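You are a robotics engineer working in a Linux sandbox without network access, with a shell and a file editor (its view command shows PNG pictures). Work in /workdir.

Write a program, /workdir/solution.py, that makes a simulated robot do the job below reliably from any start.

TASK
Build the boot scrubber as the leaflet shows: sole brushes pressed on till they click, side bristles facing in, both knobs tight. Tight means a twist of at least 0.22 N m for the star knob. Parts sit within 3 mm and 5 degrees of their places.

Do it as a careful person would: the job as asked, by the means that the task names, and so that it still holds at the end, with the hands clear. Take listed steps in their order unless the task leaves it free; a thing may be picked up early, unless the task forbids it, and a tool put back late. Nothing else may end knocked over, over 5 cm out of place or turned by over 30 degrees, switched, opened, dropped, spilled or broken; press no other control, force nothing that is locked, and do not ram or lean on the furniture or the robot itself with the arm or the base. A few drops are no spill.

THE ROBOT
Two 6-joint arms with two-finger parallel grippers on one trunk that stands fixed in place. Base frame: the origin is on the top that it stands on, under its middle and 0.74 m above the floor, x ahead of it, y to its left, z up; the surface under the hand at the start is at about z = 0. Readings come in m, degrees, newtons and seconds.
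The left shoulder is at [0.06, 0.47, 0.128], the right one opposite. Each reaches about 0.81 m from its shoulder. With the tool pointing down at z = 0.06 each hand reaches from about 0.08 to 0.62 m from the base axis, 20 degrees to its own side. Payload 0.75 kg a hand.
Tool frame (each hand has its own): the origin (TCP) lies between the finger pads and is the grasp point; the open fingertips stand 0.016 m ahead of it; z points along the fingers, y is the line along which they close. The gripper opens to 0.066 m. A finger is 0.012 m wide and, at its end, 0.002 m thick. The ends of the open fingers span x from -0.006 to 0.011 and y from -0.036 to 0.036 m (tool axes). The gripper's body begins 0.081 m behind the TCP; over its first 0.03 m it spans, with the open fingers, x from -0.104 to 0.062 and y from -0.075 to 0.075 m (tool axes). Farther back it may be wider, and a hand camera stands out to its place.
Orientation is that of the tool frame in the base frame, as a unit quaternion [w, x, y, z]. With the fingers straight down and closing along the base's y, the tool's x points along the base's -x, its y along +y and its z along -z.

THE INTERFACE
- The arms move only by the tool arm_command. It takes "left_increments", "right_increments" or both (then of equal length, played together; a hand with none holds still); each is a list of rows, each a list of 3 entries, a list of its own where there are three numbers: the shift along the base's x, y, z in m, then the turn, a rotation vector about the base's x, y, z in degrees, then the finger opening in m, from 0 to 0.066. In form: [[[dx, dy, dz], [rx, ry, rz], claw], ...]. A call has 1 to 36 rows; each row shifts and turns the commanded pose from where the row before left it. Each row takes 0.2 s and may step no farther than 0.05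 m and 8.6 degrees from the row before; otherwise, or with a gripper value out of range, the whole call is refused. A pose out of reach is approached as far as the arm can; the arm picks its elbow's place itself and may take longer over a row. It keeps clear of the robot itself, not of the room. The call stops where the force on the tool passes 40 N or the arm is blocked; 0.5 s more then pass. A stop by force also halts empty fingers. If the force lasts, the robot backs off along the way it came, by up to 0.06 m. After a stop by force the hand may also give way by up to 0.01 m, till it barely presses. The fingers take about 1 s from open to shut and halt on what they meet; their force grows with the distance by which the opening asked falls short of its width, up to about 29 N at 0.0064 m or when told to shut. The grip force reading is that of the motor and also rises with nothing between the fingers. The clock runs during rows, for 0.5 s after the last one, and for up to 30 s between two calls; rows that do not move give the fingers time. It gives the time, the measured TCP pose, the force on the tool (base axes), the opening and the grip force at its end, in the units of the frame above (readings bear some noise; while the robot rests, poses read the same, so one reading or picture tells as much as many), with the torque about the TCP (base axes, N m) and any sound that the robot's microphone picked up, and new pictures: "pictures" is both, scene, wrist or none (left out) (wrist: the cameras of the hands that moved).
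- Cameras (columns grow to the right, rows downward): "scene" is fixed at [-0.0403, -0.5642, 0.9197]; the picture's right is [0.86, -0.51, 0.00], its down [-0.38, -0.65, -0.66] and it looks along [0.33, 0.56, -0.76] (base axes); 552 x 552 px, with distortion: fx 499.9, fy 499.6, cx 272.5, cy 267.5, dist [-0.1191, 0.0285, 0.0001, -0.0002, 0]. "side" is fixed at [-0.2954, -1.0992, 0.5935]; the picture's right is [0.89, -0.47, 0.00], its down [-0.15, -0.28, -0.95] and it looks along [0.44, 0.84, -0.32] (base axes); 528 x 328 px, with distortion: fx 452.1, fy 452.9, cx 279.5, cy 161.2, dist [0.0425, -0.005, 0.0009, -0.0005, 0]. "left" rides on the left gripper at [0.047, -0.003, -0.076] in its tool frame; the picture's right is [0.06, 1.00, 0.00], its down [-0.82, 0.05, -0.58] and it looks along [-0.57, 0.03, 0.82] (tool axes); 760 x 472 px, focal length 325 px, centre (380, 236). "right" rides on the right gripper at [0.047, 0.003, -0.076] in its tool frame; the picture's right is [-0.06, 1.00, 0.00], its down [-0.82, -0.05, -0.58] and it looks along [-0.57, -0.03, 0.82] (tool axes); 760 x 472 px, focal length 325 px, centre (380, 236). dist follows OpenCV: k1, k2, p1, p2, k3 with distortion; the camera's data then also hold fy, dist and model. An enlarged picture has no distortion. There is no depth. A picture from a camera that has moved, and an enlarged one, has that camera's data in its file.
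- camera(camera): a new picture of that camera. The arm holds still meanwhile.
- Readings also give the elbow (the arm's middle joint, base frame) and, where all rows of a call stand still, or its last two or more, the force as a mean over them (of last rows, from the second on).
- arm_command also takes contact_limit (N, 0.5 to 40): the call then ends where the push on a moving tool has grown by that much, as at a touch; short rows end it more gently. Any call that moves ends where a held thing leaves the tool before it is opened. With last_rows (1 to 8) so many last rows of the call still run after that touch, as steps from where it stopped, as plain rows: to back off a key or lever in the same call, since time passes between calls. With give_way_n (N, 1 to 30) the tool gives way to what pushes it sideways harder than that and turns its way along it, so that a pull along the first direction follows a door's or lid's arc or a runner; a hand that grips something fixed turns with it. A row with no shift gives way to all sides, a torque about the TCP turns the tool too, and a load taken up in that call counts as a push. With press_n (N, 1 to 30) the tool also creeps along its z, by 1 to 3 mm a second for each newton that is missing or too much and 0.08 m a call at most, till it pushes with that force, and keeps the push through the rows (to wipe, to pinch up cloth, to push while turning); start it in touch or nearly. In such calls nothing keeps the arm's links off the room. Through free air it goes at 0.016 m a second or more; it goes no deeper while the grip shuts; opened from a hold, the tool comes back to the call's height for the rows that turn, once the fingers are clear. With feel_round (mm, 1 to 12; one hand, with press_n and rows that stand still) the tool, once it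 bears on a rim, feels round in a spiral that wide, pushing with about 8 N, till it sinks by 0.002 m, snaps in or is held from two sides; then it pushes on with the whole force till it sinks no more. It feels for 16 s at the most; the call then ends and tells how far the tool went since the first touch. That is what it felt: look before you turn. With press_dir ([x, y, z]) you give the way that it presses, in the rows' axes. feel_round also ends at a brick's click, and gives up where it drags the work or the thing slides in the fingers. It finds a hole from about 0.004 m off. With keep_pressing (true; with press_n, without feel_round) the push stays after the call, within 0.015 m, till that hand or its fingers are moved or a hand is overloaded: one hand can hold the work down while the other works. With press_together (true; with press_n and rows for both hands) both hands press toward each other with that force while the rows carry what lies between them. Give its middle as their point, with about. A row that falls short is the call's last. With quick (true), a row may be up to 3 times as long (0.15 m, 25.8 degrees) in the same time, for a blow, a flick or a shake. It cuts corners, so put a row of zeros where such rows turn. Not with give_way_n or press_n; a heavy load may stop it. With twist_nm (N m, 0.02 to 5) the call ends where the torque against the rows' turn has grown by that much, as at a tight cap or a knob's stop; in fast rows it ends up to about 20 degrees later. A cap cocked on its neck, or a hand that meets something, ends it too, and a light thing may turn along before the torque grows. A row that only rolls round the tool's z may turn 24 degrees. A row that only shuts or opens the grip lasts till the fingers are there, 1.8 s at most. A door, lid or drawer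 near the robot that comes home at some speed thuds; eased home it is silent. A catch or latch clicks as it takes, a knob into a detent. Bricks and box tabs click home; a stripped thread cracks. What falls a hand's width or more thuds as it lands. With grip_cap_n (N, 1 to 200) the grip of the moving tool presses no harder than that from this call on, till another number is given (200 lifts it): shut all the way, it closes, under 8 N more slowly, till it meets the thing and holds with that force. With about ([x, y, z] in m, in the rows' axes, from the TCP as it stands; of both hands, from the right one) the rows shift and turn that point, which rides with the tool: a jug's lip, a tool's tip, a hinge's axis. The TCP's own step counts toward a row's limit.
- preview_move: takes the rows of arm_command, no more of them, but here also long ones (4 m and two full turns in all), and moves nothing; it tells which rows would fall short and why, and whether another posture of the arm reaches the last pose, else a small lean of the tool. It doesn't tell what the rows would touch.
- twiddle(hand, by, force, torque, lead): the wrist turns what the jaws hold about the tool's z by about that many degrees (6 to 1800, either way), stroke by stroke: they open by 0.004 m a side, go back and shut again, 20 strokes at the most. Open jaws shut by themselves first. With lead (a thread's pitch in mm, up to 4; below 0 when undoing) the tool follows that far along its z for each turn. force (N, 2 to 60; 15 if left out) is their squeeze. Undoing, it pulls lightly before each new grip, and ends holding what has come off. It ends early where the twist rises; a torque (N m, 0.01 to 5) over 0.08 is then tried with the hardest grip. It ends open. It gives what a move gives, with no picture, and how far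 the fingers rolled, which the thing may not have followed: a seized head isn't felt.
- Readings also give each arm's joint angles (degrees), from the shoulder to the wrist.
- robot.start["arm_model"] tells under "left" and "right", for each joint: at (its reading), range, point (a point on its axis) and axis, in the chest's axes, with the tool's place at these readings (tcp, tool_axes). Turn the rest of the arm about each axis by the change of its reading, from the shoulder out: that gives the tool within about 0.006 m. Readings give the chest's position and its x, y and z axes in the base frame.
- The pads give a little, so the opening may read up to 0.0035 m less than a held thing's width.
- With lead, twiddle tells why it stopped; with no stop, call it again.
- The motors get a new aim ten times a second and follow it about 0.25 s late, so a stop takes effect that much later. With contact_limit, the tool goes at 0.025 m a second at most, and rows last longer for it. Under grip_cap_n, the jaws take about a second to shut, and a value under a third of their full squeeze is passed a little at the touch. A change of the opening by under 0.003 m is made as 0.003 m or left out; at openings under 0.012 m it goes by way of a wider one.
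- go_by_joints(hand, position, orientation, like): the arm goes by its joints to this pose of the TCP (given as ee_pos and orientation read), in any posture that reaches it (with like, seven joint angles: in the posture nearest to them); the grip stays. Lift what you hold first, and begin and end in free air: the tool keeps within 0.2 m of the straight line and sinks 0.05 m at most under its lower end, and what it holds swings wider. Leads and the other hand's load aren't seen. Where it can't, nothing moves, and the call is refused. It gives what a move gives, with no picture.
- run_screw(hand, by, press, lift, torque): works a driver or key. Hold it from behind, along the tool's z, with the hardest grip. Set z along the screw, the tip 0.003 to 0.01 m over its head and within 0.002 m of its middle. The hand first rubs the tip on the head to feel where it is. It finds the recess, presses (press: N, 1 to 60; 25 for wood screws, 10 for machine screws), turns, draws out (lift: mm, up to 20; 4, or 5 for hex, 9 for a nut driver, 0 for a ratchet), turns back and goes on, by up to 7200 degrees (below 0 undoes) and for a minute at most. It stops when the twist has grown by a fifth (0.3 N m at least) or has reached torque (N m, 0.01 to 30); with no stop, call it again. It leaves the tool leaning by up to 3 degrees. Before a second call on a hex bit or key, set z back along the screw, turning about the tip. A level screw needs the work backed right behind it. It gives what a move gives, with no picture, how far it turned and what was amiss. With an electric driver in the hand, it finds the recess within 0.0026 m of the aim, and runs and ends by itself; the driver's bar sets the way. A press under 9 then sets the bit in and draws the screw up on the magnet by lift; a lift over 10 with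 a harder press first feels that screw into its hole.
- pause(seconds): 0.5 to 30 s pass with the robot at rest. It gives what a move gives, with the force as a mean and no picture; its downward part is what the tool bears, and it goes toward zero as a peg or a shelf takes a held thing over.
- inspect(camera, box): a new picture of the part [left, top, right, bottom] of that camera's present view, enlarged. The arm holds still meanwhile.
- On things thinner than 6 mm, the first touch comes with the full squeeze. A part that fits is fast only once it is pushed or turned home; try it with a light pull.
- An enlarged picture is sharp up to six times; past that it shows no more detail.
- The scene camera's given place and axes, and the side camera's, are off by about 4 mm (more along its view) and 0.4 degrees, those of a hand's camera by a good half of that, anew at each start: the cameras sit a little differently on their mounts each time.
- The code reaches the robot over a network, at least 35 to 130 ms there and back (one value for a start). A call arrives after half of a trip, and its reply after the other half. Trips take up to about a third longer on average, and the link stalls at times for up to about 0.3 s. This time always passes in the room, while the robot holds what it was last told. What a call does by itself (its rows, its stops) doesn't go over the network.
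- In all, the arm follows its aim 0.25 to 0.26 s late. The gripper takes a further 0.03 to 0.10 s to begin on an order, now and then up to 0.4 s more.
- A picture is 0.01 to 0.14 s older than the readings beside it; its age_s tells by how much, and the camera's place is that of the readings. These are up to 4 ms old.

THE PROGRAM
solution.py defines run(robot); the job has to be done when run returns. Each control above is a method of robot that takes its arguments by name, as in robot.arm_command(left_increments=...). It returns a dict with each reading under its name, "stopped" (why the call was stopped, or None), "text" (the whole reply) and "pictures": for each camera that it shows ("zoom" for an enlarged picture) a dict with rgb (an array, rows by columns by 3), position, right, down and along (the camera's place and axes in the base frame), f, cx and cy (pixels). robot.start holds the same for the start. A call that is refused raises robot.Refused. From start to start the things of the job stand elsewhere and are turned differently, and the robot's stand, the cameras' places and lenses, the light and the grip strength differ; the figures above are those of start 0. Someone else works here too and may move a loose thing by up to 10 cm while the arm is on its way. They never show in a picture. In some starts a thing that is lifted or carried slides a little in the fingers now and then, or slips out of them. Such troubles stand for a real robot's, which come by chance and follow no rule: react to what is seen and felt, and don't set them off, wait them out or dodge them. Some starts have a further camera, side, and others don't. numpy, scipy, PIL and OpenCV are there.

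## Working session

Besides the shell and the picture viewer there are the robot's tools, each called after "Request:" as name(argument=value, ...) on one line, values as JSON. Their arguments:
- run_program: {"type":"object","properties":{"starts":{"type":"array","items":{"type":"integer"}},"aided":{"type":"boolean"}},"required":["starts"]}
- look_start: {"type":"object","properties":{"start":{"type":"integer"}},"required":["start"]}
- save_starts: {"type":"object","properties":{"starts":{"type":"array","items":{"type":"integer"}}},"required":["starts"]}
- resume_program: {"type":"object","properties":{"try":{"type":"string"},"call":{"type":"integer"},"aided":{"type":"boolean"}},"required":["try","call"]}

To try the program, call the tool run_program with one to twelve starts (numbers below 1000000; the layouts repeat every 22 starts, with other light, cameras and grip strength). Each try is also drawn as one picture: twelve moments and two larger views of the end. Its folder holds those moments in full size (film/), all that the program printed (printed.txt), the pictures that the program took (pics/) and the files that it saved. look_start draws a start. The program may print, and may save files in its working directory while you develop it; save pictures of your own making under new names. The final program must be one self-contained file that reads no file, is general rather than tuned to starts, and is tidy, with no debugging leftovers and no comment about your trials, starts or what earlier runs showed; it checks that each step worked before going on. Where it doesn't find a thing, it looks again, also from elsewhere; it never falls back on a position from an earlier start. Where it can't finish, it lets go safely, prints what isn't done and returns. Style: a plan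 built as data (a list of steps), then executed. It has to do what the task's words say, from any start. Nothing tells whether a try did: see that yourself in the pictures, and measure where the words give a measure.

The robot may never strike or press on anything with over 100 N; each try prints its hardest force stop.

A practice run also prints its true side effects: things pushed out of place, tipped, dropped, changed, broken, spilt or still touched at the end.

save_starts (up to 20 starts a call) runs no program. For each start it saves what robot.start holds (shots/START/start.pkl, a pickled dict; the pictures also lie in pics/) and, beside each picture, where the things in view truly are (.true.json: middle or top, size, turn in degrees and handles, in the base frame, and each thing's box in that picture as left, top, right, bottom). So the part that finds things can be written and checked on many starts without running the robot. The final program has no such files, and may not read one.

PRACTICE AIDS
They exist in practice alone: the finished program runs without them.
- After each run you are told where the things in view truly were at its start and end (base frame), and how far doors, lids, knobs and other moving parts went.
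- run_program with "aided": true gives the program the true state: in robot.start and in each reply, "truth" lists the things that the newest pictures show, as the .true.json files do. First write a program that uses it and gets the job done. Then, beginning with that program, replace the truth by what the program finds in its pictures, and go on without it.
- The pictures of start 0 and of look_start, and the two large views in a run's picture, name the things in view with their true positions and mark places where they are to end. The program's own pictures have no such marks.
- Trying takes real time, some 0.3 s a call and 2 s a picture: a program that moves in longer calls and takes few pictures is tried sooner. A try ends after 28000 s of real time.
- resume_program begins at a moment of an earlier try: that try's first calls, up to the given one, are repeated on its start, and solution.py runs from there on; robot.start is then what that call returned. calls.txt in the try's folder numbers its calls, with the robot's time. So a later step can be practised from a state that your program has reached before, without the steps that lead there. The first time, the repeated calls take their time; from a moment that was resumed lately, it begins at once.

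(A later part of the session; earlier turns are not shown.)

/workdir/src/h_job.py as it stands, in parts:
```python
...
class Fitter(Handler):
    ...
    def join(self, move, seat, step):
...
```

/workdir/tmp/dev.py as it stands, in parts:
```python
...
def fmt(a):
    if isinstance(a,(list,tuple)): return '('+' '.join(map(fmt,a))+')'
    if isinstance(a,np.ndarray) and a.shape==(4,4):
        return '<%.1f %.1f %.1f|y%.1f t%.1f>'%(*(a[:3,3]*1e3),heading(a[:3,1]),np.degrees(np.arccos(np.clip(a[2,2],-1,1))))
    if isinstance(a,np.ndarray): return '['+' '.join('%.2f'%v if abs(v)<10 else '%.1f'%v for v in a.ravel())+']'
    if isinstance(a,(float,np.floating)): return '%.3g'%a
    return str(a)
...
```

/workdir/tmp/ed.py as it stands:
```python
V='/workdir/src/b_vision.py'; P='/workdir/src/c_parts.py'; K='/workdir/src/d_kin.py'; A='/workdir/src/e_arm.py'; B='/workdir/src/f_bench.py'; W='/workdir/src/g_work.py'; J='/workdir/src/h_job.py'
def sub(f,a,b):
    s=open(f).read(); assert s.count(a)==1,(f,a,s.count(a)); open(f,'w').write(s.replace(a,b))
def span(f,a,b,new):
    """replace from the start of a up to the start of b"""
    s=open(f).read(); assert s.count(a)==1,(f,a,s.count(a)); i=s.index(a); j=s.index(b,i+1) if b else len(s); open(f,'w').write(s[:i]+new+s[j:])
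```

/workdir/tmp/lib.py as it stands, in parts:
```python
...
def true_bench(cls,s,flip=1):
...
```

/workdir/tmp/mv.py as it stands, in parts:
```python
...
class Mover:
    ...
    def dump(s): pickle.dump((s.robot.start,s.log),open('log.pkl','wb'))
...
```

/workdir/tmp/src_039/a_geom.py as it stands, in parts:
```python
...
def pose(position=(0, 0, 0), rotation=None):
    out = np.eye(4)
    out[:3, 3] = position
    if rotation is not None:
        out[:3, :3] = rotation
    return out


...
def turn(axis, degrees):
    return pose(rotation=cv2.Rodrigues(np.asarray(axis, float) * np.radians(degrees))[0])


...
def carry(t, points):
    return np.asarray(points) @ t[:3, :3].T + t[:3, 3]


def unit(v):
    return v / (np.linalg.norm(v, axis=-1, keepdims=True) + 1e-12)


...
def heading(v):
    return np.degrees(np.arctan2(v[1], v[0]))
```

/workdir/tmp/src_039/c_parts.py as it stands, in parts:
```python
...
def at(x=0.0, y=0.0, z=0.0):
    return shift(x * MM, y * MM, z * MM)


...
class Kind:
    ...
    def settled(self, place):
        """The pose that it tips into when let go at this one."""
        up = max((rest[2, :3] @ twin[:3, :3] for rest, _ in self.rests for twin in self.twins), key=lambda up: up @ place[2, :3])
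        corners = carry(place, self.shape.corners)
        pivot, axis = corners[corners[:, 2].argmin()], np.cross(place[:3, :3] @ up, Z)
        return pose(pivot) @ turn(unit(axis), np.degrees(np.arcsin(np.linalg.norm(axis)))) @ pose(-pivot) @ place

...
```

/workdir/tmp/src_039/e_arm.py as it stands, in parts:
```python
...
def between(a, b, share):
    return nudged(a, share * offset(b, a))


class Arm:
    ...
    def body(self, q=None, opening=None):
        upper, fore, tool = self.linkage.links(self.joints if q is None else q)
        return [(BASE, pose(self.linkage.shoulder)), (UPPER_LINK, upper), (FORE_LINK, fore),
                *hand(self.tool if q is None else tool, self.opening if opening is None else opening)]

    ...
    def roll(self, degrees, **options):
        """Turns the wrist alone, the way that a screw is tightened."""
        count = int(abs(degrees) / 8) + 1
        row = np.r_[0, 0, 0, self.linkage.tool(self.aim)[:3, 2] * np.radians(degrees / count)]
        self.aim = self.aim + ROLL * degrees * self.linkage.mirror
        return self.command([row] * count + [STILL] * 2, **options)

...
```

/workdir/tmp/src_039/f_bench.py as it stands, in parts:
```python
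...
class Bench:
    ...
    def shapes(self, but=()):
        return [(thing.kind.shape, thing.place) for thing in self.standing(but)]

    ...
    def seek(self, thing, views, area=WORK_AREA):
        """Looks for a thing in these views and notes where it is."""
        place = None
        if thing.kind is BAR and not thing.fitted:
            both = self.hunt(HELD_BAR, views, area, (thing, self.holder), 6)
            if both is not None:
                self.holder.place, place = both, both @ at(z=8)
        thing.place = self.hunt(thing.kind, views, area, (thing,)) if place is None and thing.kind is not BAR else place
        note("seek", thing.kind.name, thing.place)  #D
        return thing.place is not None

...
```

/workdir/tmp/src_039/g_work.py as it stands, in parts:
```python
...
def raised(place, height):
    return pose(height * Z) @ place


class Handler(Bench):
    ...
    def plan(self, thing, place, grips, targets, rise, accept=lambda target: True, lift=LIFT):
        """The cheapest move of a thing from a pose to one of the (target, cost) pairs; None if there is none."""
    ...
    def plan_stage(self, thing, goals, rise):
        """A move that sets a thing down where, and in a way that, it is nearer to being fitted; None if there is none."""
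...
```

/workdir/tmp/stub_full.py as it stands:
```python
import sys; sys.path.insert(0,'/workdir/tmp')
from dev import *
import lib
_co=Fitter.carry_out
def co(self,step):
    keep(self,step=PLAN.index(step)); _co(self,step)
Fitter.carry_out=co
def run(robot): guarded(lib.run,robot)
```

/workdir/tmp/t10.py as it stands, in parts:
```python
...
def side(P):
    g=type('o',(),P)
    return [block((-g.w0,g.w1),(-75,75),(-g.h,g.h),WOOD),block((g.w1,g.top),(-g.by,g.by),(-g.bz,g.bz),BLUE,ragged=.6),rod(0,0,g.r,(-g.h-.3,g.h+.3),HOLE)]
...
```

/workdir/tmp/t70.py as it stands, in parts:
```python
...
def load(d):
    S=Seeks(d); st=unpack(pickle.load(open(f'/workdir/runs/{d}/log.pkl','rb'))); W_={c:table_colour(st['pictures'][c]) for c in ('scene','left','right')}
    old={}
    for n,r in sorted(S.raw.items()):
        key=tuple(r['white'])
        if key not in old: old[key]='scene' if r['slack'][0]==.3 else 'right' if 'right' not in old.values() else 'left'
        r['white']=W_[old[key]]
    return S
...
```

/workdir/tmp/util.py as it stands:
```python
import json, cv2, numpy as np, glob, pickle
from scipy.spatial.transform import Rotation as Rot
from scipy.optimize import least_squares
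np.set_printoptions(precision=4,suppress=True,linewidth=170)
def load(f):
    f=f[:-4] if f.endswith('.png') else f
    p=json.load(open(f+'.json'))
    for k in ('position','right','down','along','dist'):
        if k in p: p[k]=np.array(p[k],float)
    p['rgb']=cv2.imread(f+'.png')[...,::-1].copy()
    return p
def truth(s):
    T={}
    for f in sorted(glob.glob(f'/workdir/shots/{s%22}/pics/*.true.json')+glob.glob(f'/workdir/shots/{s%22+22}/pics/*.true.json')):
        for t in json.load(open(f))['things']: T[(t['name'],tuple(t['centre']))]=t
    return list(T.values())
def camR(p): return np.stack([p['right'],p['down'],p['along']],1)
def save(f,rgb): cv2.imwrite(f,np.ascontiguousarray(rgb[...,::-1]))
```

View /workdir/tmp/v.png

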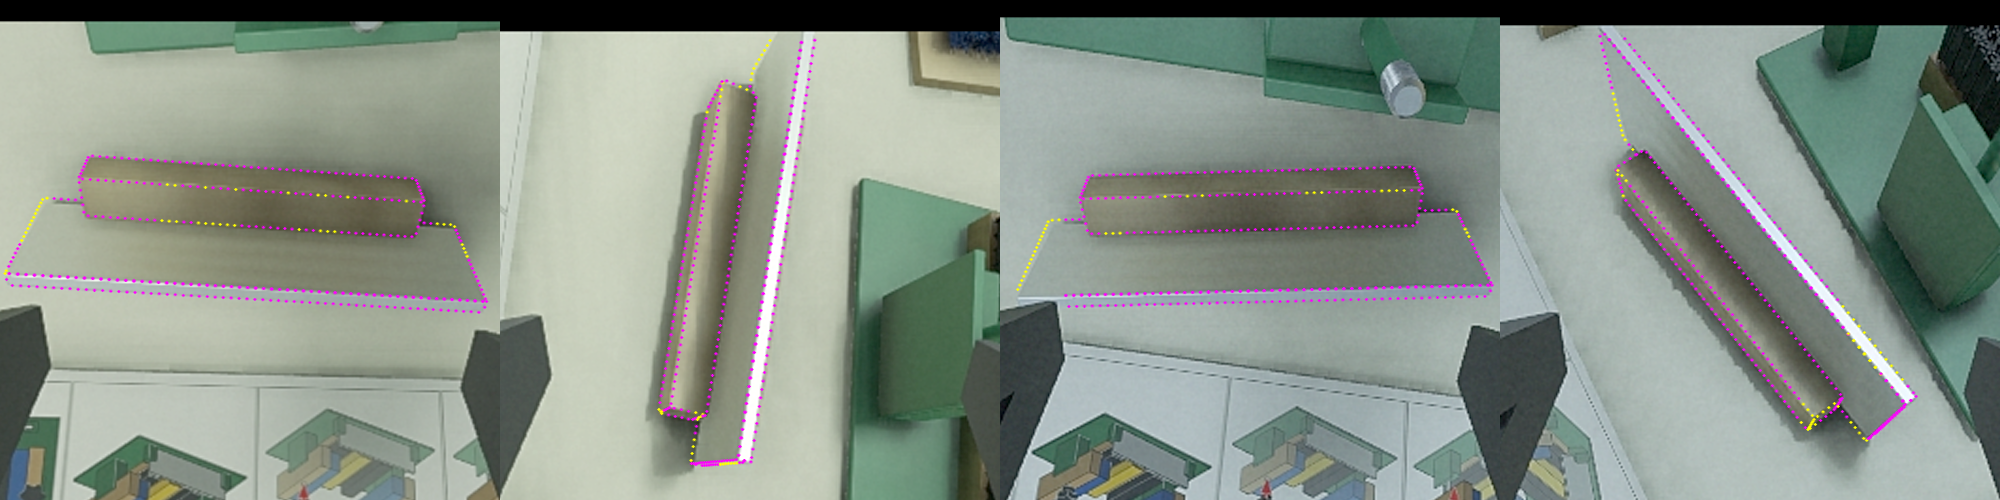

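```bash
cd /workdir && cat > tmp/e72.py <<'EOF'
import sys; sys.path.insert(0,'/workdir/tmp')
from ed import *
sub(B,'''                self.holder.place, place = both, both @ at(z=8)
''','''                both[2, 3] = 0
                self.holder.place, place = both, both @ at(z=8)
''')
EOF
python tmp/e72.py; cat tmp/t61.py | head -30; timeout 500 python tmp/t61.py 2>&1 | tail -40 | cut -c1-200
```

```text
import re,glob,sys
for d in sorted(glob.glob('runs/02[3-9]*')+glob.glob('runs/03*')):
    try: L=[l.rstrip() for l in open(d+'/dbg.txt') if 'cand' not in l]
    except: continue
    for i,l in enumerate(L):
        if '! arm_command' in l and 'held thing left' in l:
            lift=[j for j in range(i) if ' lifted ' in L[j] or ' shut ' in L[j]]
            what=[x for x in L[:i] if ' pre <' in x]
            kind=[x for x in L[:i] if ' seek ' in x or 'perched' in x]
            nxt=[x for x in L[i:i+60] if (' seek ' in x or 'perched' in x)][:2]
            dt=int(l.split()[0].split(':')[1])-int(L[lift[-1]].split()[0].split(':')[1]) if lift else -1
            print(d[5:], l.split()[0], 'dt',dt, ' '.join(what[-1].split()[2:4]) if what else '', '|', ' ; '.join(' '.join(x.split()[2:]) for x in nxt)[:130])
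023_start13 314:707 dt 2 <347.8 -101.5 | side brush <348.0 -88.5 23.7|y178.1 t0.9> ; side brush <322.6 -210.8 32.2|y-179.4 t0.8>
028_start9 485:1072 dt 2 <181.0 487.8 | star knob None ; star knob None
030_start30 87:220 dt 4 <522.1 436.3 | yellow sole brush <475.5 283.6 -0.4|y85.4 t1.1> ; yellow sole brush <476.3 284.2 -0.4|y85.7 t0.5>
030_start30 121:294 dt 2 <494.2 307.9 | yellow sole brush <497.5 301.3 19.7|y-100.9 t79.4> ; yellow sole brush <497.9 303.2 16.5|y-100.6 t78.8>
030_start30 196:455 dt 1 <308.2 501.5 | black sole brush <304.6 501.4 21.4|y-46.9 t85.8> ; black sole brush <338.3 277.7 24.9|y-165.7 t92.0>
030_start30 241:549 dt 9 <372.9 334.6 | black sole brush <322.8 164.4 3.3|y-179.8 t1.5> ; black sole brush <319.9 160.3 9.6|y-178.3 t0.1>
030_start30 335:733 dt 2 <320.8 389.2 | black sole brush <324.7 386.5 5.5|y136.4 t0.3> ; black sole brush <325.4 385.4 5.8|y135.8 t0.4>
030_start32 101:228 dt 4 <294.3 352.0 | black sole brush <335.4 299.5 26.1|y-21.1 t100.9> ; black sole brush <302.4 490.0 20.7|y54.0 t89.5>
030_start32 206:450 dt 2 <306.0 383.9 | black sole brush <296.0 384.0 8.7|y164.4 t0.0> ; black sole brush <298.6 384.6 6.8|y164.3 t0.1>
030_start32 226:482 dt 4 <299.3 384.7 | black sole brush <342.6 291.4 8.5|y169.8 t1.2> ; black sole brush <344.8 292.1 7.0|y171.2 t0.2>
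030_start32 474:1023 dt 3 <165.9 -144.7 | side brush <144.6 -85.0 11.9|y-111.2 t89.0> ; side brush <144.0 -80.6 3.1|y-111.6 t89.4>
030_start38 65:168 dt 5 <267.7 371.3 | yellow sole brush <157.6 271.0 20.8|y169.3 t91.1> ; yellow sole brush <156.2 267.6 22.7|y171.1 t90.5>
030_start38 114:243 dt 3 <240.5 364.8 | yellow sole brush <242.5 368.1 6.2|y104.8 t0.3> ; yellow sole brush <239.6 366.2 5.0|y104.6 t0.4>
030_start38 188:397 dt 2 <305.2 385.8 | black sole brush <308.3 391.3 4.0|y134.3 t0.4> ; black sole brush <516.4 513.7 18.2|y2.8 t92.8>
038_start46 127:301 dt 1 <462.7 479.9 | black sole brush <461.1 478.9 1.8|y165.1 t0.9> ; black sole brush <238.8 346.2 24.2|y-147.2 t91.9>
038_start49 72:183 dt 3 <291.0 293.5 | yellow sole brush <273.5 259.0 9.3|y173.3 t1.4> ; yellow sole brush <271.7 260.6 8.0|y174.7 t0.0>
038_start51 70:193 dt 5 <512.2 345.1 | yellow sole brush <545.8 429.7 22.7|y-173.5 t89.5> ; yellow sole brush <543.3 439.2 18.4|y-173.9 t90.8>
038_start58 74:191 dt 6 <300.8 310.9 | yellow sole brush <349.1 104.9 25.4|y-2.2 t74.3> ; black sole brush None
038_start58 116:277 dt 7 <174.7 160.4 | yellow sole brush <358.9 120.2 10.5|y178.7 t1.7> ; black sole brush None
038_start58 248:519 dt 93 <285.6 398.5 | black sole brush None ; black sole brush None
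038_start58 361:667 dt 2 <300.9 470.6 | black sole brush None ; black sole brush None
039_start71 94:234 dt 2 <306.2 127.4 | yellow sole brush <309.7 103.4 38.4|y22.0 t107.9> ; yellow sole brush <317.9 108.0 41.7|y-153.9 t112.2>
039_start71 134:329 dt 2 <112.2 236.3 | yellow sole brush <107.6 234.9 -2.4|y91.1 t0.9> ; yellow sole brush <105.3 230.9 -6.3|y91.4 t0.4>
039_start71 189:434 dt 2 <289.2 357.3 | black sole brush <309.9 298.5 3.9|y178.4 t0.5> ; black sole brush <287.2 466.6 22.1|y-37.7 t87.0>
039_start71 783:1497 dt 111 <271.9 369.6 | black sole brush <301.1 73.6 5.6|y-178.9 t0.4> ; black sole brush <298.7 71.4 8.0|y-178.4 t0.4>
039_start80 148:346 dt 4 <293.8 397.7 | black sole brush <261.7 238.0 2.3|y126.3 t0.7> ; black sole brush <230.8 503.4 18.2|y156.1 t93.3>
039_start80 166:384 dt 2 <260.1 232.2 | black sole brush <253.7 247.1 2.1|y129.1 t0.7> ; black sole brush <248.4 490.9 22.7|y152.3 t92.7>
039_start80 251:564 dt 2 <249.6 249.3 | black sole brush <239.1 252.6 3.6|y136.4 t0.8> ; black sole brush <237.1 248.7 5.9|y136.4 t0.5>
039_start81 692:1425 dt 2 <461.8 107.6 | mud bar <458.9 105.1 8.9|y-168.7 t0.7> ; mud bar None
039_start81 1077:2298 dt 7 <536.6 281.6 | star knob <309.6 391.9 3.2|y131.3 t0.5> ; star knob None
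039_start87 90:217 dt 2 <489.4 489.1 | yellow sole brush <490.5 494.8 -5.8|y-178.9 t0.4> ; yellow sole brush <489.6 488.8 -0.1|y-178.5 t3.2>
039_start87 164:350 dt 36 <282.4 355.7 | black sole brush <286.6 136.9 4.9|y-89.4 t5.2> ; black sole brush <285.3 131.0 14.2|y89.9 t8.3>
```

```bash
cd /workdir && python -c "import mujoco" 2>&1 | tail -1; python -c "import pybullet" 2>&1 | tail -1; cat src/d_kin.py; for a in "79 255 262" "80 330 337" "87 230 240" "71 1200 1209"; do set -- $a; echo "== $1"; tmp/show.sh 039_start$1 $2 $3 "cand|preview" 170 | tail -12; done
```

```text
ModuleNotFoundError: No module named 'pybullet'


# ---------------------------------------------------------------- the arms' kinematics

UPPER_ARM, FOREARM, HAND = np.array([0.06, 0.0, 0.3]), 0.3, 0.2
JOINT_LOW, JOINT_HIGH = np.array([-175, -104, 2, -175, -105, -175]), np.array([175, 70, 178, 175, 126, 175])


class Linkage:
    """Waist, shoulder, elbow, forearm roll, wrist pitch and wrist roll of one arm, in degrees."""

    def __init__(self, shoulder):
        self.shoulder = np.array(shoulder, float)
        self.mirror = -np.sign(shoulder[1])

    def links(self, q):
        """Poses of the upper arm, the forearm and the tool."""
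        upper = pose(self.shoulder) @ turn(Z, self.mirror * q[0]) @ turn(Y, q[1])
        fore = upper @ pose(UPPER_ARM) @ turn(Y, q[2] - 90)
        wrist = fore @ shift(FOREARM) @ turn(X, self.mirror * q[3]) @ turn(Y, q[4])
        return upper, fore, wrist @ shift(HAND) @ turn(X, self.mirror * q[5]) @ turn(Y, 90)

    def tool(self, q):
        return self.links(q)[2]

    def joints(self, tool, near=None):
        """The joint angles for a pose of the tool, nearest to those given; None where it is out of reach."""
        x, y, z = tool[:3, 3] - HAND * tool[:3, 2] - self.shoulder
        out, length = np.hypot(x, y), np.linalg.norm(UPPER_ARM)
        bend = (out ** 2 + z ** 2 - length ** 2 - FOREARM ** 2) / (2 * length * FOREARM)
        if abs(bend) > 1:
            return None
        bend, crank = np.arccos(bend), np.arctan2(UPPER_ARM[0], UPPER_ARM[2])
        lean = np.arctan2(out, z) - np.arctan2(FOREARM * np.sin(bend), length + FOREARM * np.cos(bend))
        q = np.degrees([self.mirror * np.arctan2(y, x), lean - crank, bend + crank])
        m = (turn(Z, self.mirror * q[0]) @ turn(Y, q[1] + q[2] - 90)).T[:3, :3] @ (tool @ turn(Y, -90))[:3, :3]
        options = []
        for s in (1, -1):
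            wrist = np.degrees([self.mirror * np.arctan2(s * m[1, 0], -s * m[2, 0]), s * np.arccos(np.clip(m[0, 0], -1, 1)),
                                self.mirror * np.arctan2(s * m[0, 1], s * m[0, 2])])
            options.append(np.r_[q, wrist])
        if near is None:
            return options[0]
        options = [near + (o - near + 180) % 360 - 180 for o in options]
        return min(options, key=lambda o: np.abs(o - near).sum())


# ---------------------------------------------------------------- the robot's body and the room, in mm

BASE = Shape([rod(0, 0, 105, (-128, -116)), rod(0, 0, 74, (-116, -49), taper=0.8), rod(0, 0, 55, (-49, 35))])
BASE_BERTH = Shape([rod(0, 0, 100, (-128, -49), sides=24), rod(0, 0, 55, (-49, 35))])
UPPER_LINK = Shape([block((-25, 25), (-32, 32), (0, 325)), block((25, 85), (-45, 45), (272, 325))], 8)
FORE_LINK = Shape([block((-20, 70), (-45, 45), (-25, 25)), block((70, 200), (-28, 28), (-25, 25)),
                   block((200, 325), (-36, 36), (-30, 30))], 8)
PALM = Shape([block((-25, 23), (-76, 76), (-96, -72)), block((-40, 20), (-32, 32), (-200, -84)),
              block((23, 62), (-11, 11), (-92, -70)),
              block((-116, -40), (-24, 24), (-134, -115)), block((-116, -55), (-24, 24), (-115, -96), top=((-110, -98), (-24, 24)))])
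FINGER = Shape([block((-24, 22), (4.5, 28), (-72, -45), top=((-29, 28), (2.5, 27))),
                block((-29, 28), (2.5, 27), (-45, -25), top=((-20, 22), (1.5, 20))),
                block((-20, 22), (1.5, 20), (-25, 0), top=((-7, 12), (0.3, 8))),
                block((-7, 12), (0.3, 8), (0, 16), top=((-4, 8), (0, 2.5)))], 2)
MIRROR = np.diag([1.0, -1.0, 1.0, 1.0])


def hand(tool, opening):
    return [(PALM, tool), (FINGER, tool @ shift(y=opening / 2)), (FINGER, tool @ MIRROR @ shift(y=opening / 2))]


TABLE = Shape([block((-400, 900), (-1100, 700), (-300, 0))])
WALL_AND_POLE = Shape([block((-400, 900), (586, 700), (-10, 900), BLACK), rod(0, 0, 55, (-10, 120), BLACK),
                       block((-150, 30), (-35, 35), (120, 900), BLACK)])
NEXT_WORKPLACE = Shape([block((505, 760), (-1100, -360), (-10, 275), top=((665, 760), (-1100, -360))),
                        block((180, 760), (-1100, -280), (-10, 100)), block((445, 760), (-1100, -285), (100, 180))])
LEAFLET = Shape([block((-2, 305), (-213, 213), (-80, 1))])
LEAFLET_PRINT = Shape([block(up, across, (0, 0.3), paint) for up, across, paint in (
    ((25, 43), (-197, -106), GREEN), ((175, 197), (125, 180), GREEN), ((43, 96), (-156, -147), YELLOW),
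    ((43, 96), (-133, -121), BLUE), ((43, 96), (-182, -170), BLUE))])
LEAFLET_AREA = (0.47, 0.59), (0.02, 0.20)
WORK_AREA = (0.08, 0.68), (-0.29, 0.575)
== 79
258:579 plan black sole brush 62
258:579 stage 1 3562
258:579 plan black sole brush 62
258:579 plan black sole brush 62
258:579 stage 2 5222
258:579 plan black sole brush 62
258:579 plan black sole brush 62
258:579 stage 1 2308
258:579 plan black sole brush 163
258:579 plan black sole brush 163
258:579 SETBACK there is no way to get hold of the black sole brush
261:596 real 501 cpu 113
== 80
333:804 plan black sole brush 70
333:804 stage 1 3568
333:804 plan black sole brush 70
333:804 plan black sole brush 70
333:804 stage 2 5266
333:804 plan black sole brush 70
333:804 plan black sole brush 70
333:804 stage 1 2946
333:804 plan black sole brush 143
333:804 plan black sole brush 143
333:804 SETBACK there is no way to get hold of the black sole brush
337:835 real 739 cpu 188
== 87
235:594 plan black sole brush 78
235:594 stage 1 3906
235:594 plan black sole brush 78
235:594 plan black sole brush 78
235:594 stage 2 5626
235:594 plan black sole brush 78
235:594 plan black sole brush 78
235:594 stage 1 3781
235:594 plan black sole brush 175
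235:594 plan black sole brush 175
235:594 SETBACK there is no way to get hold of the black sole brush
238:620 real 586 cpu 183
== 71
1205:2436 seek side brush <303.1 183.6 97.0|y9.1 t89.2>
1205:2436 ground 0.0532 [54.6 54.8 55.2 55.4] <303.1 183.6 95.5|y9.2 t89.3>
1205:2436 plan side brush 0
1205:2436 stage 1 1114
1205:2436 plan side brush 17
1205:2436 plan side brush 17
1205:2436 SETBACK there is no way to get hold of the side brush
1209:2451 real 2.24e+03 cpu 239
```

```bash
cd /workdir && python -c "import mujoco; print(mujoco.__version__)"; cat tmp/t23.py; python - <<'EOF'
import json,glob
print(sorted(int(p.split('/')[1]) for p in glob.glob('shots/*')))
d=json.load(open('shots/0/pics/000_scene.true.json'))
for t in d['things']: print({k:v for k,v in t.items() if k!='box'})
EOF
```

```text
3.10.0
import sys,time,io; sys.path.insert(0,'/workdir/tmp')
from dev import *
import dev; dev.LOG=io.StringIO()
S=[s.seats[k] for s,k in zip(PLAN,(0,1,0,0,1,0,1,0))]
for s in map(int,sys.argv[1:]):
    b=true_bench(Handler,s,1 if s%2 else -1); out=[]
    order=[0,3,4,7,1,2,5,6]; seats=list(S)
    if np.linalg.norm((b.frame.place@S[4])[:3,3]-b.right.linkage.shoulder)<np.linalg.norm((b.frame.place@S[5])[:3,3]-b.right.linkage.shoulder): seats[4],seats[5]=S[5],S[4]
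    for i,seat,rise in zip(order,seats,[s.rise*MM for s in PLAN]):
        t=b.parts[i]; o=t.kind.name[:2]+':'
        if t.place is None: out.append(o+'?'); continue
        goals=[(b.frame.place@seat@tw,0) for tw in t.kind.twins]; t0=time.time()
        for k in range(4):
            m=b.plan(t,t.place,t.kind.fitting,goals,rise)
            if m: o+=m.arm.side[0].upper(); break
            m=b.plan_stage(t,goals,rise)
            if not m: o+='FAIL'; break
            t.place=t.kind.settled(m.target); o+='%s(%.0f,%.0f,%.0f)'%(m.arm.side[0],*t.middle[:2]*100,carry(t.place,t.kind.shape.corners)[:,2].min()*1e3)
        if time.time()-t0>3: o+='[%.0fs]'%(time.time()-t0)
        t.seat=seat; t.place=b.frame.place@seat
        if t.kind is KNOB:
            pl=raised(t.place,.007); m=b.plan(t,pl,KNOB.fitting,[(pl,0)],0,lift=0); o+="+"+(m.arm.side[0] if m else "FAIL")
        out.append(o)
    print(s,' '.join(out),flush=True)
[0, 1, 2, 3, 4, 5, 6, 7, 8, 9, 10, 11, 12, 13, 14, 15, 16, 17, 18, 19, 20, 21, 22, 23, 24, 25, 26, 27, 28, 29, 30, 31, 32, 33, 34, 35, 36, 37, 38, 39]
{'name': 'scrubber frame', 'centre': [0.295, 0.108, 0.061], 'size': [0.26, 0.21, 0.122], 'yaw': -92.0, 'tilt': 0, 'foot_top_z': [0.0, 0.122]}
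{'name': 'mud bar', 'centre': [0.443, 0.147, 0.038], 'size': [0.18, 0.005, 0.06], 'yaw': -89.0, 'tilt': 0, 'foot_top_z': [0.008, 0.068]}
{'name': 'blue side brush', 'centre': [0.326, -0.104, 0.032], 'size': [0.054, 0.15, 0.05], 'yaw': -91.0, 'tilt': 5, 'foot_top_z': [0.0, 0.064]}
{'name': 'blue side brush', 'centre': [0.194, -0.197, 0.033], 'size': [0.054, 0.15, 0.05], 'yaw': 106.0, 'tilt': 0, 'foot_top_z': [0.008, 0.058]}
{'name': 'black sole brush', 'centre': [0.284, 0.353, 0.031], 'size': [0.034, 0.15, 0.045], 'yaw': -94.0, 'tilt': 0, 'foot_top_z': [0.008, 0.053]}
{'name': 'yellow sole brush', 'centre': [0.364, 0.505, 0.017], 'size': [0.034, 0.15, 0.045], 'yaw': 84.0, 'tilt': 92, 'foot_top_z': [-0.001, 0.035]}
{'name': 'black sole brush', 'centre': [0.288, 0.417, 0.031], 'size': [0.034, 0.15, 0.045], 'yaw': -94.0, 'tilt': 0, 'foot_top_z': [0.008, 0.053]}
{'name': 'star knob', 'centre': [0.276, 0.293, 0.023], 'size': [0.04, 0.036, 0.029], 'yaw': -114.0, 'tilt': 0, 'foot_top_z': [0.008, 0.037]}
{'name': 'star knob', 'centre': [0.548, 0.401, 0.015], 'size': [0.04, 0.036, 0.029], 'yaw': 140.0, 'tilt': 0, 'foot_top_z': [0.0, 0.029]}
{'name': 'sole brush board', 'centre': [0.324, 0.35, 0.004], 'size': [0.17, 0.24, 0.008], 'yaw': -94.0, 'tilt': 0, 'foot_top_z': [0.0, 0.008]}
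{'name': 'yellow glove cap', 'centre': [0.4, -0.385, 0.036], 'size': [0.041, 0.041, 0.055], 'yaw': -90.0, 'tilt': 0, 'foot_top_z': [0.008, 0.063]}
{'name': 'blower unit', 'centre': [0.316, -0.6, 0.043], 'size': [0.3, 0.187, 0.086], 'yaw': -90.0, 'tilt': 0, 'foot_top_z': [0.0, 0.086]}
{'name': 'blue filter cover', 'centre': [0.26, -0.348, 0.022], 'size': [0.086, 0.058, 0.028], 'yaw': -90.0, 'tilt': 0, 'foot_top_z': [0.008, 0.036]}
{'name': 'orange boot nozzle', 'centre': [0.383, -0.311, 0.048], 'size': [0.041, 0.076, 0.08], 'yaw': -90.0, 'tilt': 0, 'foot_top_z': [0.008, 0.088]}
{'name': 'short tube', 'centre': [0.475, -0.385, 0.052], 'size': [0.038, 0.038, 0.088], 'yaw': -90.0, 'tilt': 0, 'foot_top_z': [0.008, 0.096]}
{'name': 'long tube', 'centre': [0.475, -0.311, 0.082], 'size': [0.038, 0.038, 0.148], 'yaw': -90.0, 'tilt': 0, 'foot_top_z': [0.008, 0.156]}
```

```bash
cd /workdir && sed -n '/def true_bench/,/^def [a-z]/p' tmp/lib.py tmp/dev.py tmp/util.py | head -50; grep -n "^def \|^class " tmp/lib.py tmp/util.py
```

```text
def true_bench(cls,s,flip=1):
    class R: start=pickle.load(open(f'/workdir/shots/{s}/start.pkl','rb')); preview_move=staticmethod(lambda **k: dict(text=""))
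    b=cls(R)
    for t in truth(s):
        n,c,yaw,tilt=t['name'],np.array(t['centre']),t['yaw'],t.get('tilt',0)
        th={'scrubber frame':[b.frame],'sole brush board':[b.board]}.get(n) or [p for p in b.parts if p.kind.name in n and p.place is None]
        if not th: continue
        th=th[0]; k=th.kind; R_=turn(Z,yaw)
        if k is FRAME: R_=turn(Z,yaw)
        if 'sole brush' in k.name and tilt>45: R_=R_@turn(Y,92*flip)
        if k is KNOB: R_=R_@turn(X,tilt)
        th.place=pose(c)@R_@pose(-k.shape.middle)
        if k is FRAME: th.place[2,3]=0
        if k is BAR: b.holder.place=th.place@at(z=-8)
    if b.board.place is None:
        u=[p for p in b.parts if 'sole' in p.kind.name and p.place is not None and p.place[2,2]>.9]
        b.board.place=at(335,352)@turn(Z,-90)
    b.room.append((LEAFLET,pickle.load(open('/workdir/tmp/leaflets.pkl','rb'))[s%22]))
    for a in b.arms.values():
        a.q=a.reach(PARKED[a.side]); a.reading=a.linkage.tool(a.q)
    return b
"""dev harness: runs src/* with notes to dbg.txt, records calls"""
import sys,os,time,pickle,traceback; sys.path.insert(0,'/workdir/tmp')
import lib
from lib import *
LOG=open('dbg.txt','w') if '/runs/' in os.getcwd() else sys.stdout
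STATE=dict(n=0,t=0,truth={},pics=0)
def fmt(a):
tmp/lib.py:4:def campose(p):
tmp/lib.py:6:def draw(view,things,edges=None,scale=1,img=None,col=(255,0,255)):
tmp/lib.py:13:def tile(ims,cols):
tmp/lib.py:18:def fitcam(v,things,reaches=(40,20,10,5,4)):
tmp/lib.py:33:def paintpic(v): return np.clip(sum(p[...,None]*c for p,c in zip(v.paints,PAL)),0,255).astype(np.uint8)
tmp/lib.py:34:def views9(s):
tmp/lib.py:40:def crop(v,centre,rad,things=(),size=380,wire=False):
tmp/lib.py:49:def true_bench(cls,s,flip=1):
tmp/util.py:5:def load(f):
tmp/util.py:12:def truth(s):
tmp/util.py:17:def camR(p): return np.stack([p['right'],p['down'],p['along']],1)
tmp/util.py:18:def save(f,rgb): cv2.imwrite(f,np.ascontiguousarray(rgb[...,::-1]))
```

```bash
cd /workdir && cat > tmp/drops.py <<'EOF'
"""own drop model from my measured shapes: gives resting poses of parts let go on their way to the seat"""
import sys,io,time; sys.path.insert(0,'/workdir/tmp')
from dev import *
import dev,mujoco; dev.LOG=io.StringIO()
DENS={WOOD:600,YELLOW:150,BLACK:150,BLUE:150,PLASTIC:900,GLOSS:2700,SHINE:2700}
def quat(p): return ' '.join(map(str,np.roll(Rotation.from_matrix(p[:3,:3]).as_quat(),1)))
def settle(static,shape,place,vel,T=1.5):
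    A=[];G=[]
    def geoms(sh,tag):
        o=''
        for i,s in enumerate(sh.solids):
            if s.paint==HOLE or np.ptp(s.corners[:,2])<.0006: continue
            n=f'{tag}_{i}'; A.append(f'<mesh name="{n}" vertex="{" ".join(map(str,s.corners.ravel()))}"/>')
            o+=f'<geom type="mesh" mesh="{n}" density="{DENS.get(s.paint,500)}"/>'
        return o
    for j,(sh,p) in enumerate(static): G.append(f'<body pos="{" ".join(map(str,p[:3,3]))}" quat="{quat(p)}">{geoms(sh,"s%d"%j)}</body>')
    G.append(f'<body pos="{" ".join(map(str,place[:3,3]))}" quat="{quat(place)}"><freejoint/>{geoms(shape,"m")}</body>')
    m=mujoco.MjModel.from_xml_string(f'<mujoco><option timestep="0.001" cone="elliptic"/><default><geom friction="0.6 0.005 0.0002" solref="0.004 1" condim="4"/></default><asset>{"".join(A)}</asset><worldbody><geom type="plane" size="2 2 1"/>{"".join(G)}</worldbody></mujoco>')
    d=mujoco.MjData(m); d.qvel[:]=vel; mujoco.mj_step(m,d,int(T/.001))
    return pose(d.qpos[:3].copy(),Rotation.from_quat(np.roll(d.qpos[3:7],-1)).as_matrix())
ORDER=[0,3,4,7,1,2,5,6]
def staged(s,k):
    """bench at the start of step k; the thing, its seat"""
    b=true_bench(Fitter,s,1 if s%2 else -1); S=[x.seats[j] for x,j in zip(PLAN,(0,1,0,0,1,0,1,0))]
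    far=lambda p: np.linalg.norm((b.frame.place@p)[:3,3]-b.right.linkage.shoulder)
    for a in (1,4,6):
        if far(S[a])<far(S[a+1]): S[a],S[a+1]=S[a+1],S[a]
    for i,seat in zip(ORDER[:k],S): t=b.parts[i]; t.seat=seat; t.place=b.frame.place@seat
    return b,b.parts[ORDER[k]],S[k]
if __name__=='__main__':
    R=np.random.default_rng(1); out=[]
    for s in range(22):
        for k in range(8):
            b,t,seat=staged(s,k)
            if t.place is None: continue
            start=carry(t.place,t.kind.shape.middle)
            for rep in range(4):
                goal=b.frame.place@seat@t.kind.twins[R.integers(len(t.kind.twins))]; u=R.uniform(.45,1.15); u=min(u,1)
                end=raised(goal,PLAN[k].rise*MM+R.uniform(0,.07)); beg=pose(start+[0,0,.06])@turn(Z,heading(goal[:3,0])+R.uniform(-90,90))@pose(-t.kind.shape.middle)
                p=between(beg,end,u)@turn(X,R.normal(0,4))@turn(Y,R.normal(0,4)); st=b.shapes((t,))+b.room[1:2]+b.room[3:]+[a.body()[0] for a in b.arms.values()]
                while min(sh.gap(pl,carry(p,t.kind.shape.probes)) for sh,pl in st)<.012: p=raised(p,.01)
                v=np.r_[unit((end-beg)[:3,3])*R.uniform(0,.15)*(u<1),R.normal(0,1,3)]
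                out.append((s,k,settle(st,t.kind.shape,p,v)))
    pickle.dump(out,open('/workdir/tmp/drops.pkl','wb')); print(len(out))
EOF
time python tmp/drops.py && cat > tmp/t75.py <<'EOF'
"""planner on the dropped poses"""
import sys; sys.path.insert(0,'/workdir/tmp')
from drops import *
D=pickle.load(open('/workdir/tmp/drops.pkl','rb'))
def chain(i):
    s,k,p=D[i]; b,t,seat=staged(s,k); t.place=p; b.setbacks=1; rise=PLAN[k].rise*MM; t0=time.time()
    goals=[(b.frame.place@seat@tw,0) for tw in t.kind.twins]; o=''
    for n in range(5):
        m=b.plan(t,t.place,t.kind.fitting,goals,rise)
        if m: o+=m.arm.side[0].upper(); break
        m=b.plan_stage(t,goals,rise)
        if not m: o+='FAIL'; break
        t.place=t.kind.settled(m.target); o+=m.arm.side[0]
    else: o+='LOOP'
    l=inv(b.frame.place)@p
    return '%d s%d k%d %s mid %s up %s yaw %.0f %s %.0fs'%(i,s,k,t.kind.name[:5],fmt(carry(l,t.kind.shape.middle)*1e3),fmt(l[2,:3]),heading(l[:3,1]),o,time.time()-t0)
if __name__=='__main__':
    ids=eval(sys.argv[1])
    for i in ids: print(chain(i),flush=True)
EOF
(timeout 520 python tmp/t75.py "range(0,700,8)" > tmp/r1.txt 2>&1 &) ; timeout 500 python tmp/t75.py "range(5,700,8)" > tmp/r2.txt 2>&1; sleep 3; cat tmp/r1.txt tmp/r2.txt | awk '{k=$3; n[k]++; if ($0~/FAIL|LOOP/) f[k]++} END{for(k in n) print k,n[k],f[k]+0}' | sort
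```

```text
704
k0 17 0
k1 22 5
k2 16 6
k3 22 14
k4 16 8
k5 22 9
k6 16 4
k7 21 7
real	0m33.923s
user	0m33.335s
sys	0m0.742s
```

```bash
cd /workdir && cat tmp/r1.txt tmp/r2.txt | grep -E "FAIL|LOOP" | sort -k3,3 -s | cut -c1-120
```

```text
293 s9 k1 black mid [40.8 17.5 41.5] up [0.35 -0.03 0.93] yaw 94 FAIL 12s
549 s17 k1 black mid [64.6 15.8 39.0] up [-0.58 0.00 0.81] yaw 90 FAIL 5s
613 s19 k1 black mid [-64.5 21.8 39.2] up [0.60 -0.00 0.80] yaw 90 FAIL 7s
645 s20 k1 black mid [-39.5 18.5 41.1] up [0.38 0.02 0.93] yaw -93 FAIL 19s
677 s21 k1 black mid [-63.2 26.5 39.9] up [0.40 -0.06 0.92] yaw 98 FAIL 6s
104 s3 k2 black mid [63.9 18.2 39.5] up [-0.56 -0.03 0.83] yaw 88 FAIL 8s
168 s5 k2 black mid [43.1 17.9 42.1] up [-0.26 0.04 0.96] yaw -82 FAIL 16s
360 s11 k2 black mid [37.5 17.8 40.2] up [0.44 -0.00 0.90] yaw 90 FAIL 14s
392 s12 k2 black mid [-63.7 18.3 39.6] up [-0.56 0.03 0.83] yaw -88 FAIL 8s
456 s14 k2 black mid [62.4 18.7 40.2] up [0.43 -0.06 0.90] yaw -83 FAIL 7s
488 s15 k2 black mid [-36.7 26.6 39.8] up [0.41 0.00 0.91] yaw -90 FAIL 19s
520 s16 k2 black mid [35.6 14.1 39.6] up [-0.36 0.00 0.93] yaw -90 FAIL 20s
552 s17 k2 black mid [-62.4 10.7 32.2] up [0.86 0.00 -0.52] yaw 89 FAIL 3s
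13 s0 k3 mud b mid [-18.0 -80.0 41.8] up [0.29 -0.84 -0.46] yaw 107 FAIL 0s
45 s1 k3 mud b mid [-0.28 49.5 62.1] up [0.04 -0.99 -0.16] yaw -90 FAIL 0s
77 s2 k3 mud b mid [-30.4 -0.45 67.4] up [0.10 -0.99 0.10] yaw 179 FAIL 0s
141 s4 k3 mud b mid [39.8 48.3 65.2] up [0.19 -0.97 -0.12] yaw -90 FAIL 0s
173 s5 k3 mud b mid [-1.26 -63.3 36.8] up [0.00 0.38 0.92] yaw -90 FAIL 4s
205 s6 k3 mud b mid [10.7 -74.2 35.9] up [0.00 -0.46 0.89] yaw 99 FAIL 3s
237 s7 k3 mud b mid [-107.1 -49.9 37.6] up [0.39 0.92 0.00] yaw -176 FAIL 0s
269 s8 k3 mud b mid [-1.10 -57.3 54.4] up [-0.02 -0.95 0.32] yaw 90 FAIL 0s
301 s9 k3 mud b mid [112.5 -73.0 38.5] up [0.38 -0.92 0.08] yaw -169 FAIL 0s
525 s16 k3 mud b mid [3.41 -134.5 22.2] up [-0.00 -0.92 -0.40] yaw 95 FAIL 0s
557 s17 k3 mud b mid [4.59 -141.2 20.6] up [-0.04 -0.98 0.22] yaw -90 FAIL 0s
589 s18 k3 mud b mid [34.4 -73.3 46.4] up [-0.34 0.81 0.47] yaw -102 FAIL 1s
621 s19 k3 mud b mid [1.73 -58.7 54.2] up [-0.02 -0.96 0.27] yaw 90 FAIL 0s
653 s20 k3 mud b mid [38.5 -52.8 55.4] up [0.00 -1.00 -0.00] yaw 93 FAIL 0s
16 s0 k4 side  mid [-66.1 21.7 79.9] up [-0.98 0.03 -0.21] yaw -82 FAIL 1s
80 s2 k4 side  mid [-58.3 13.8 79.6] up [-1.00 -0.00 0.00] yaw 89 FAIL 1s
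112 s3 k4 side  mid [-55.8 10.8 79.5] up [-1.00 -0.00 0.00] yaw 78 FAIL 1s
208 s6 k4 side  mid [-65.6 15.7 80.1] up [-0.97 -0.00 -0.23] yaw -91 FAIL 1s
240 s7 k4 side  mid [-67.8 35.1 79.4] up [-0.99 0.00 0.11] yaw 89 FAIL 1s
272 s8 k4 side  mid [-56.6 28.7 79.6] up [-1.00 0.00 0.00] yaw 92 FAIL 1s
400 s12 k4 side  mid [63.9 16.4 82.7] up [-0.99 -0.00 0.16] yaw 89 FAIL 1s
464 s14 k4 side  mid [-53.8 14.6 79.6] up [-1.00 -0.00 0.00] yaw 94 FAIL 1s
592 s18 k4 side  mid [-29.7 -49.8 88.2] up [-0.98 -0.10 -0.14] yaw 145 FAIL 1s
181 s5 k5 side  mid [64.7 -3.81 80.2] up [-0.98 0.01 0.22] yaw -93 FAIL 1s
213 s6 k5 side  mid [51.5 25.3 79.5] up [-1.00 -0.00 -0.00] yaw -73 FAIL 1s
277 s8 k5 side  mid [56.2 36.9 82.8] up [-0.99 0.00 -0.17] yaw -120 FAIL 1s
405 s12 k5 side  mid [-65.0 9.34 80.5] up [-0.96 -0.01 -0.27] yaw -91 FAIL 1s
437 s13 k5 side  mid [66.2 16.2 79.8] up [-0.98 0.01 -0.20] yaw 94 FAIL 1s
469 s14 k5 side  mid [65.4 20.9 80.1] up [-0.97 0.01 -0.23] yaw 92 FAIL 1s
501 s15 k5 side  mid [-48.0 1.44 79.6] up [-1.00 -0.00 0.00] yaw 101 FAIL 1s
661 s20 k5 side  mid [64.9 16.4 82.7] up [-0.99 0.00 -0.16] yaw -90 FAIL 1s
693 s21 k5 side  mid [56.6 13.1 79.6] up [-1.00 -0.00 0.00] yaw -92 FAIL 1s
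184 s5 k6 star  mid [-144.0 49.5 15.4] up [0.79 -0.46 0.40] yaw -164 FAIL 7s
216 s6 k6 star  mid [27.2 39.0 60.4] up [-0.83 -0.05 -0.56] yaw -88 FAIL 5s
344 s10 k6 star  mid [-144.0 86.9 15.4] up [0.00 -0.92 0.40] yaw 86 FAIL 10s
472 s14 k6 star  mid [-23.7 -25.3 67.8] up [0.10 0.92 0.37] yaw 0 FAIL 8s
600 s18 k6 star  mid [59.5 124.3 16.0] up [0.88 0.00 0.47] yaw 105 FAIL 9s
253 s7 k7 star  mid [-15.8 23.7 64.6] up [1.00 -0.06 0.07] yaw 115 FAIL 9s
285 s8 k7 star  mid [27.1 73.8 60.4] up [0.85 -0.17 -0.50] yaw 84 FAIL 5s
317 s9 k7 star  mid [-151.7 9.24 15.4] up [0.00 -0.92 0.40] yaw 10 FAIL 11s
413 s12 k7 star  mid [-151.9 61.2 15.8] up [0.64 -0.60 0.47] yaw -106 FAIL 13s
541 s16 k7 star  mid [-21.7 -61.4 55.1] up [0.13 0.86 0.49] yaw 152 FAIL 13s
605 s18 k7 star  mid [-164.0 -17.4 15.4] up [-0.79 -0.46 0.40] yaw 73 FAIL 11s
637 s19 k7 star  mid [-21.3 -34.2 67.3] up [0.12 -0.95 0.30] yaw 180 FAIL 9s
```

```bash
cd /workdir && cp tmp/stub_full.py solution.py
```

```text
(no output)
```

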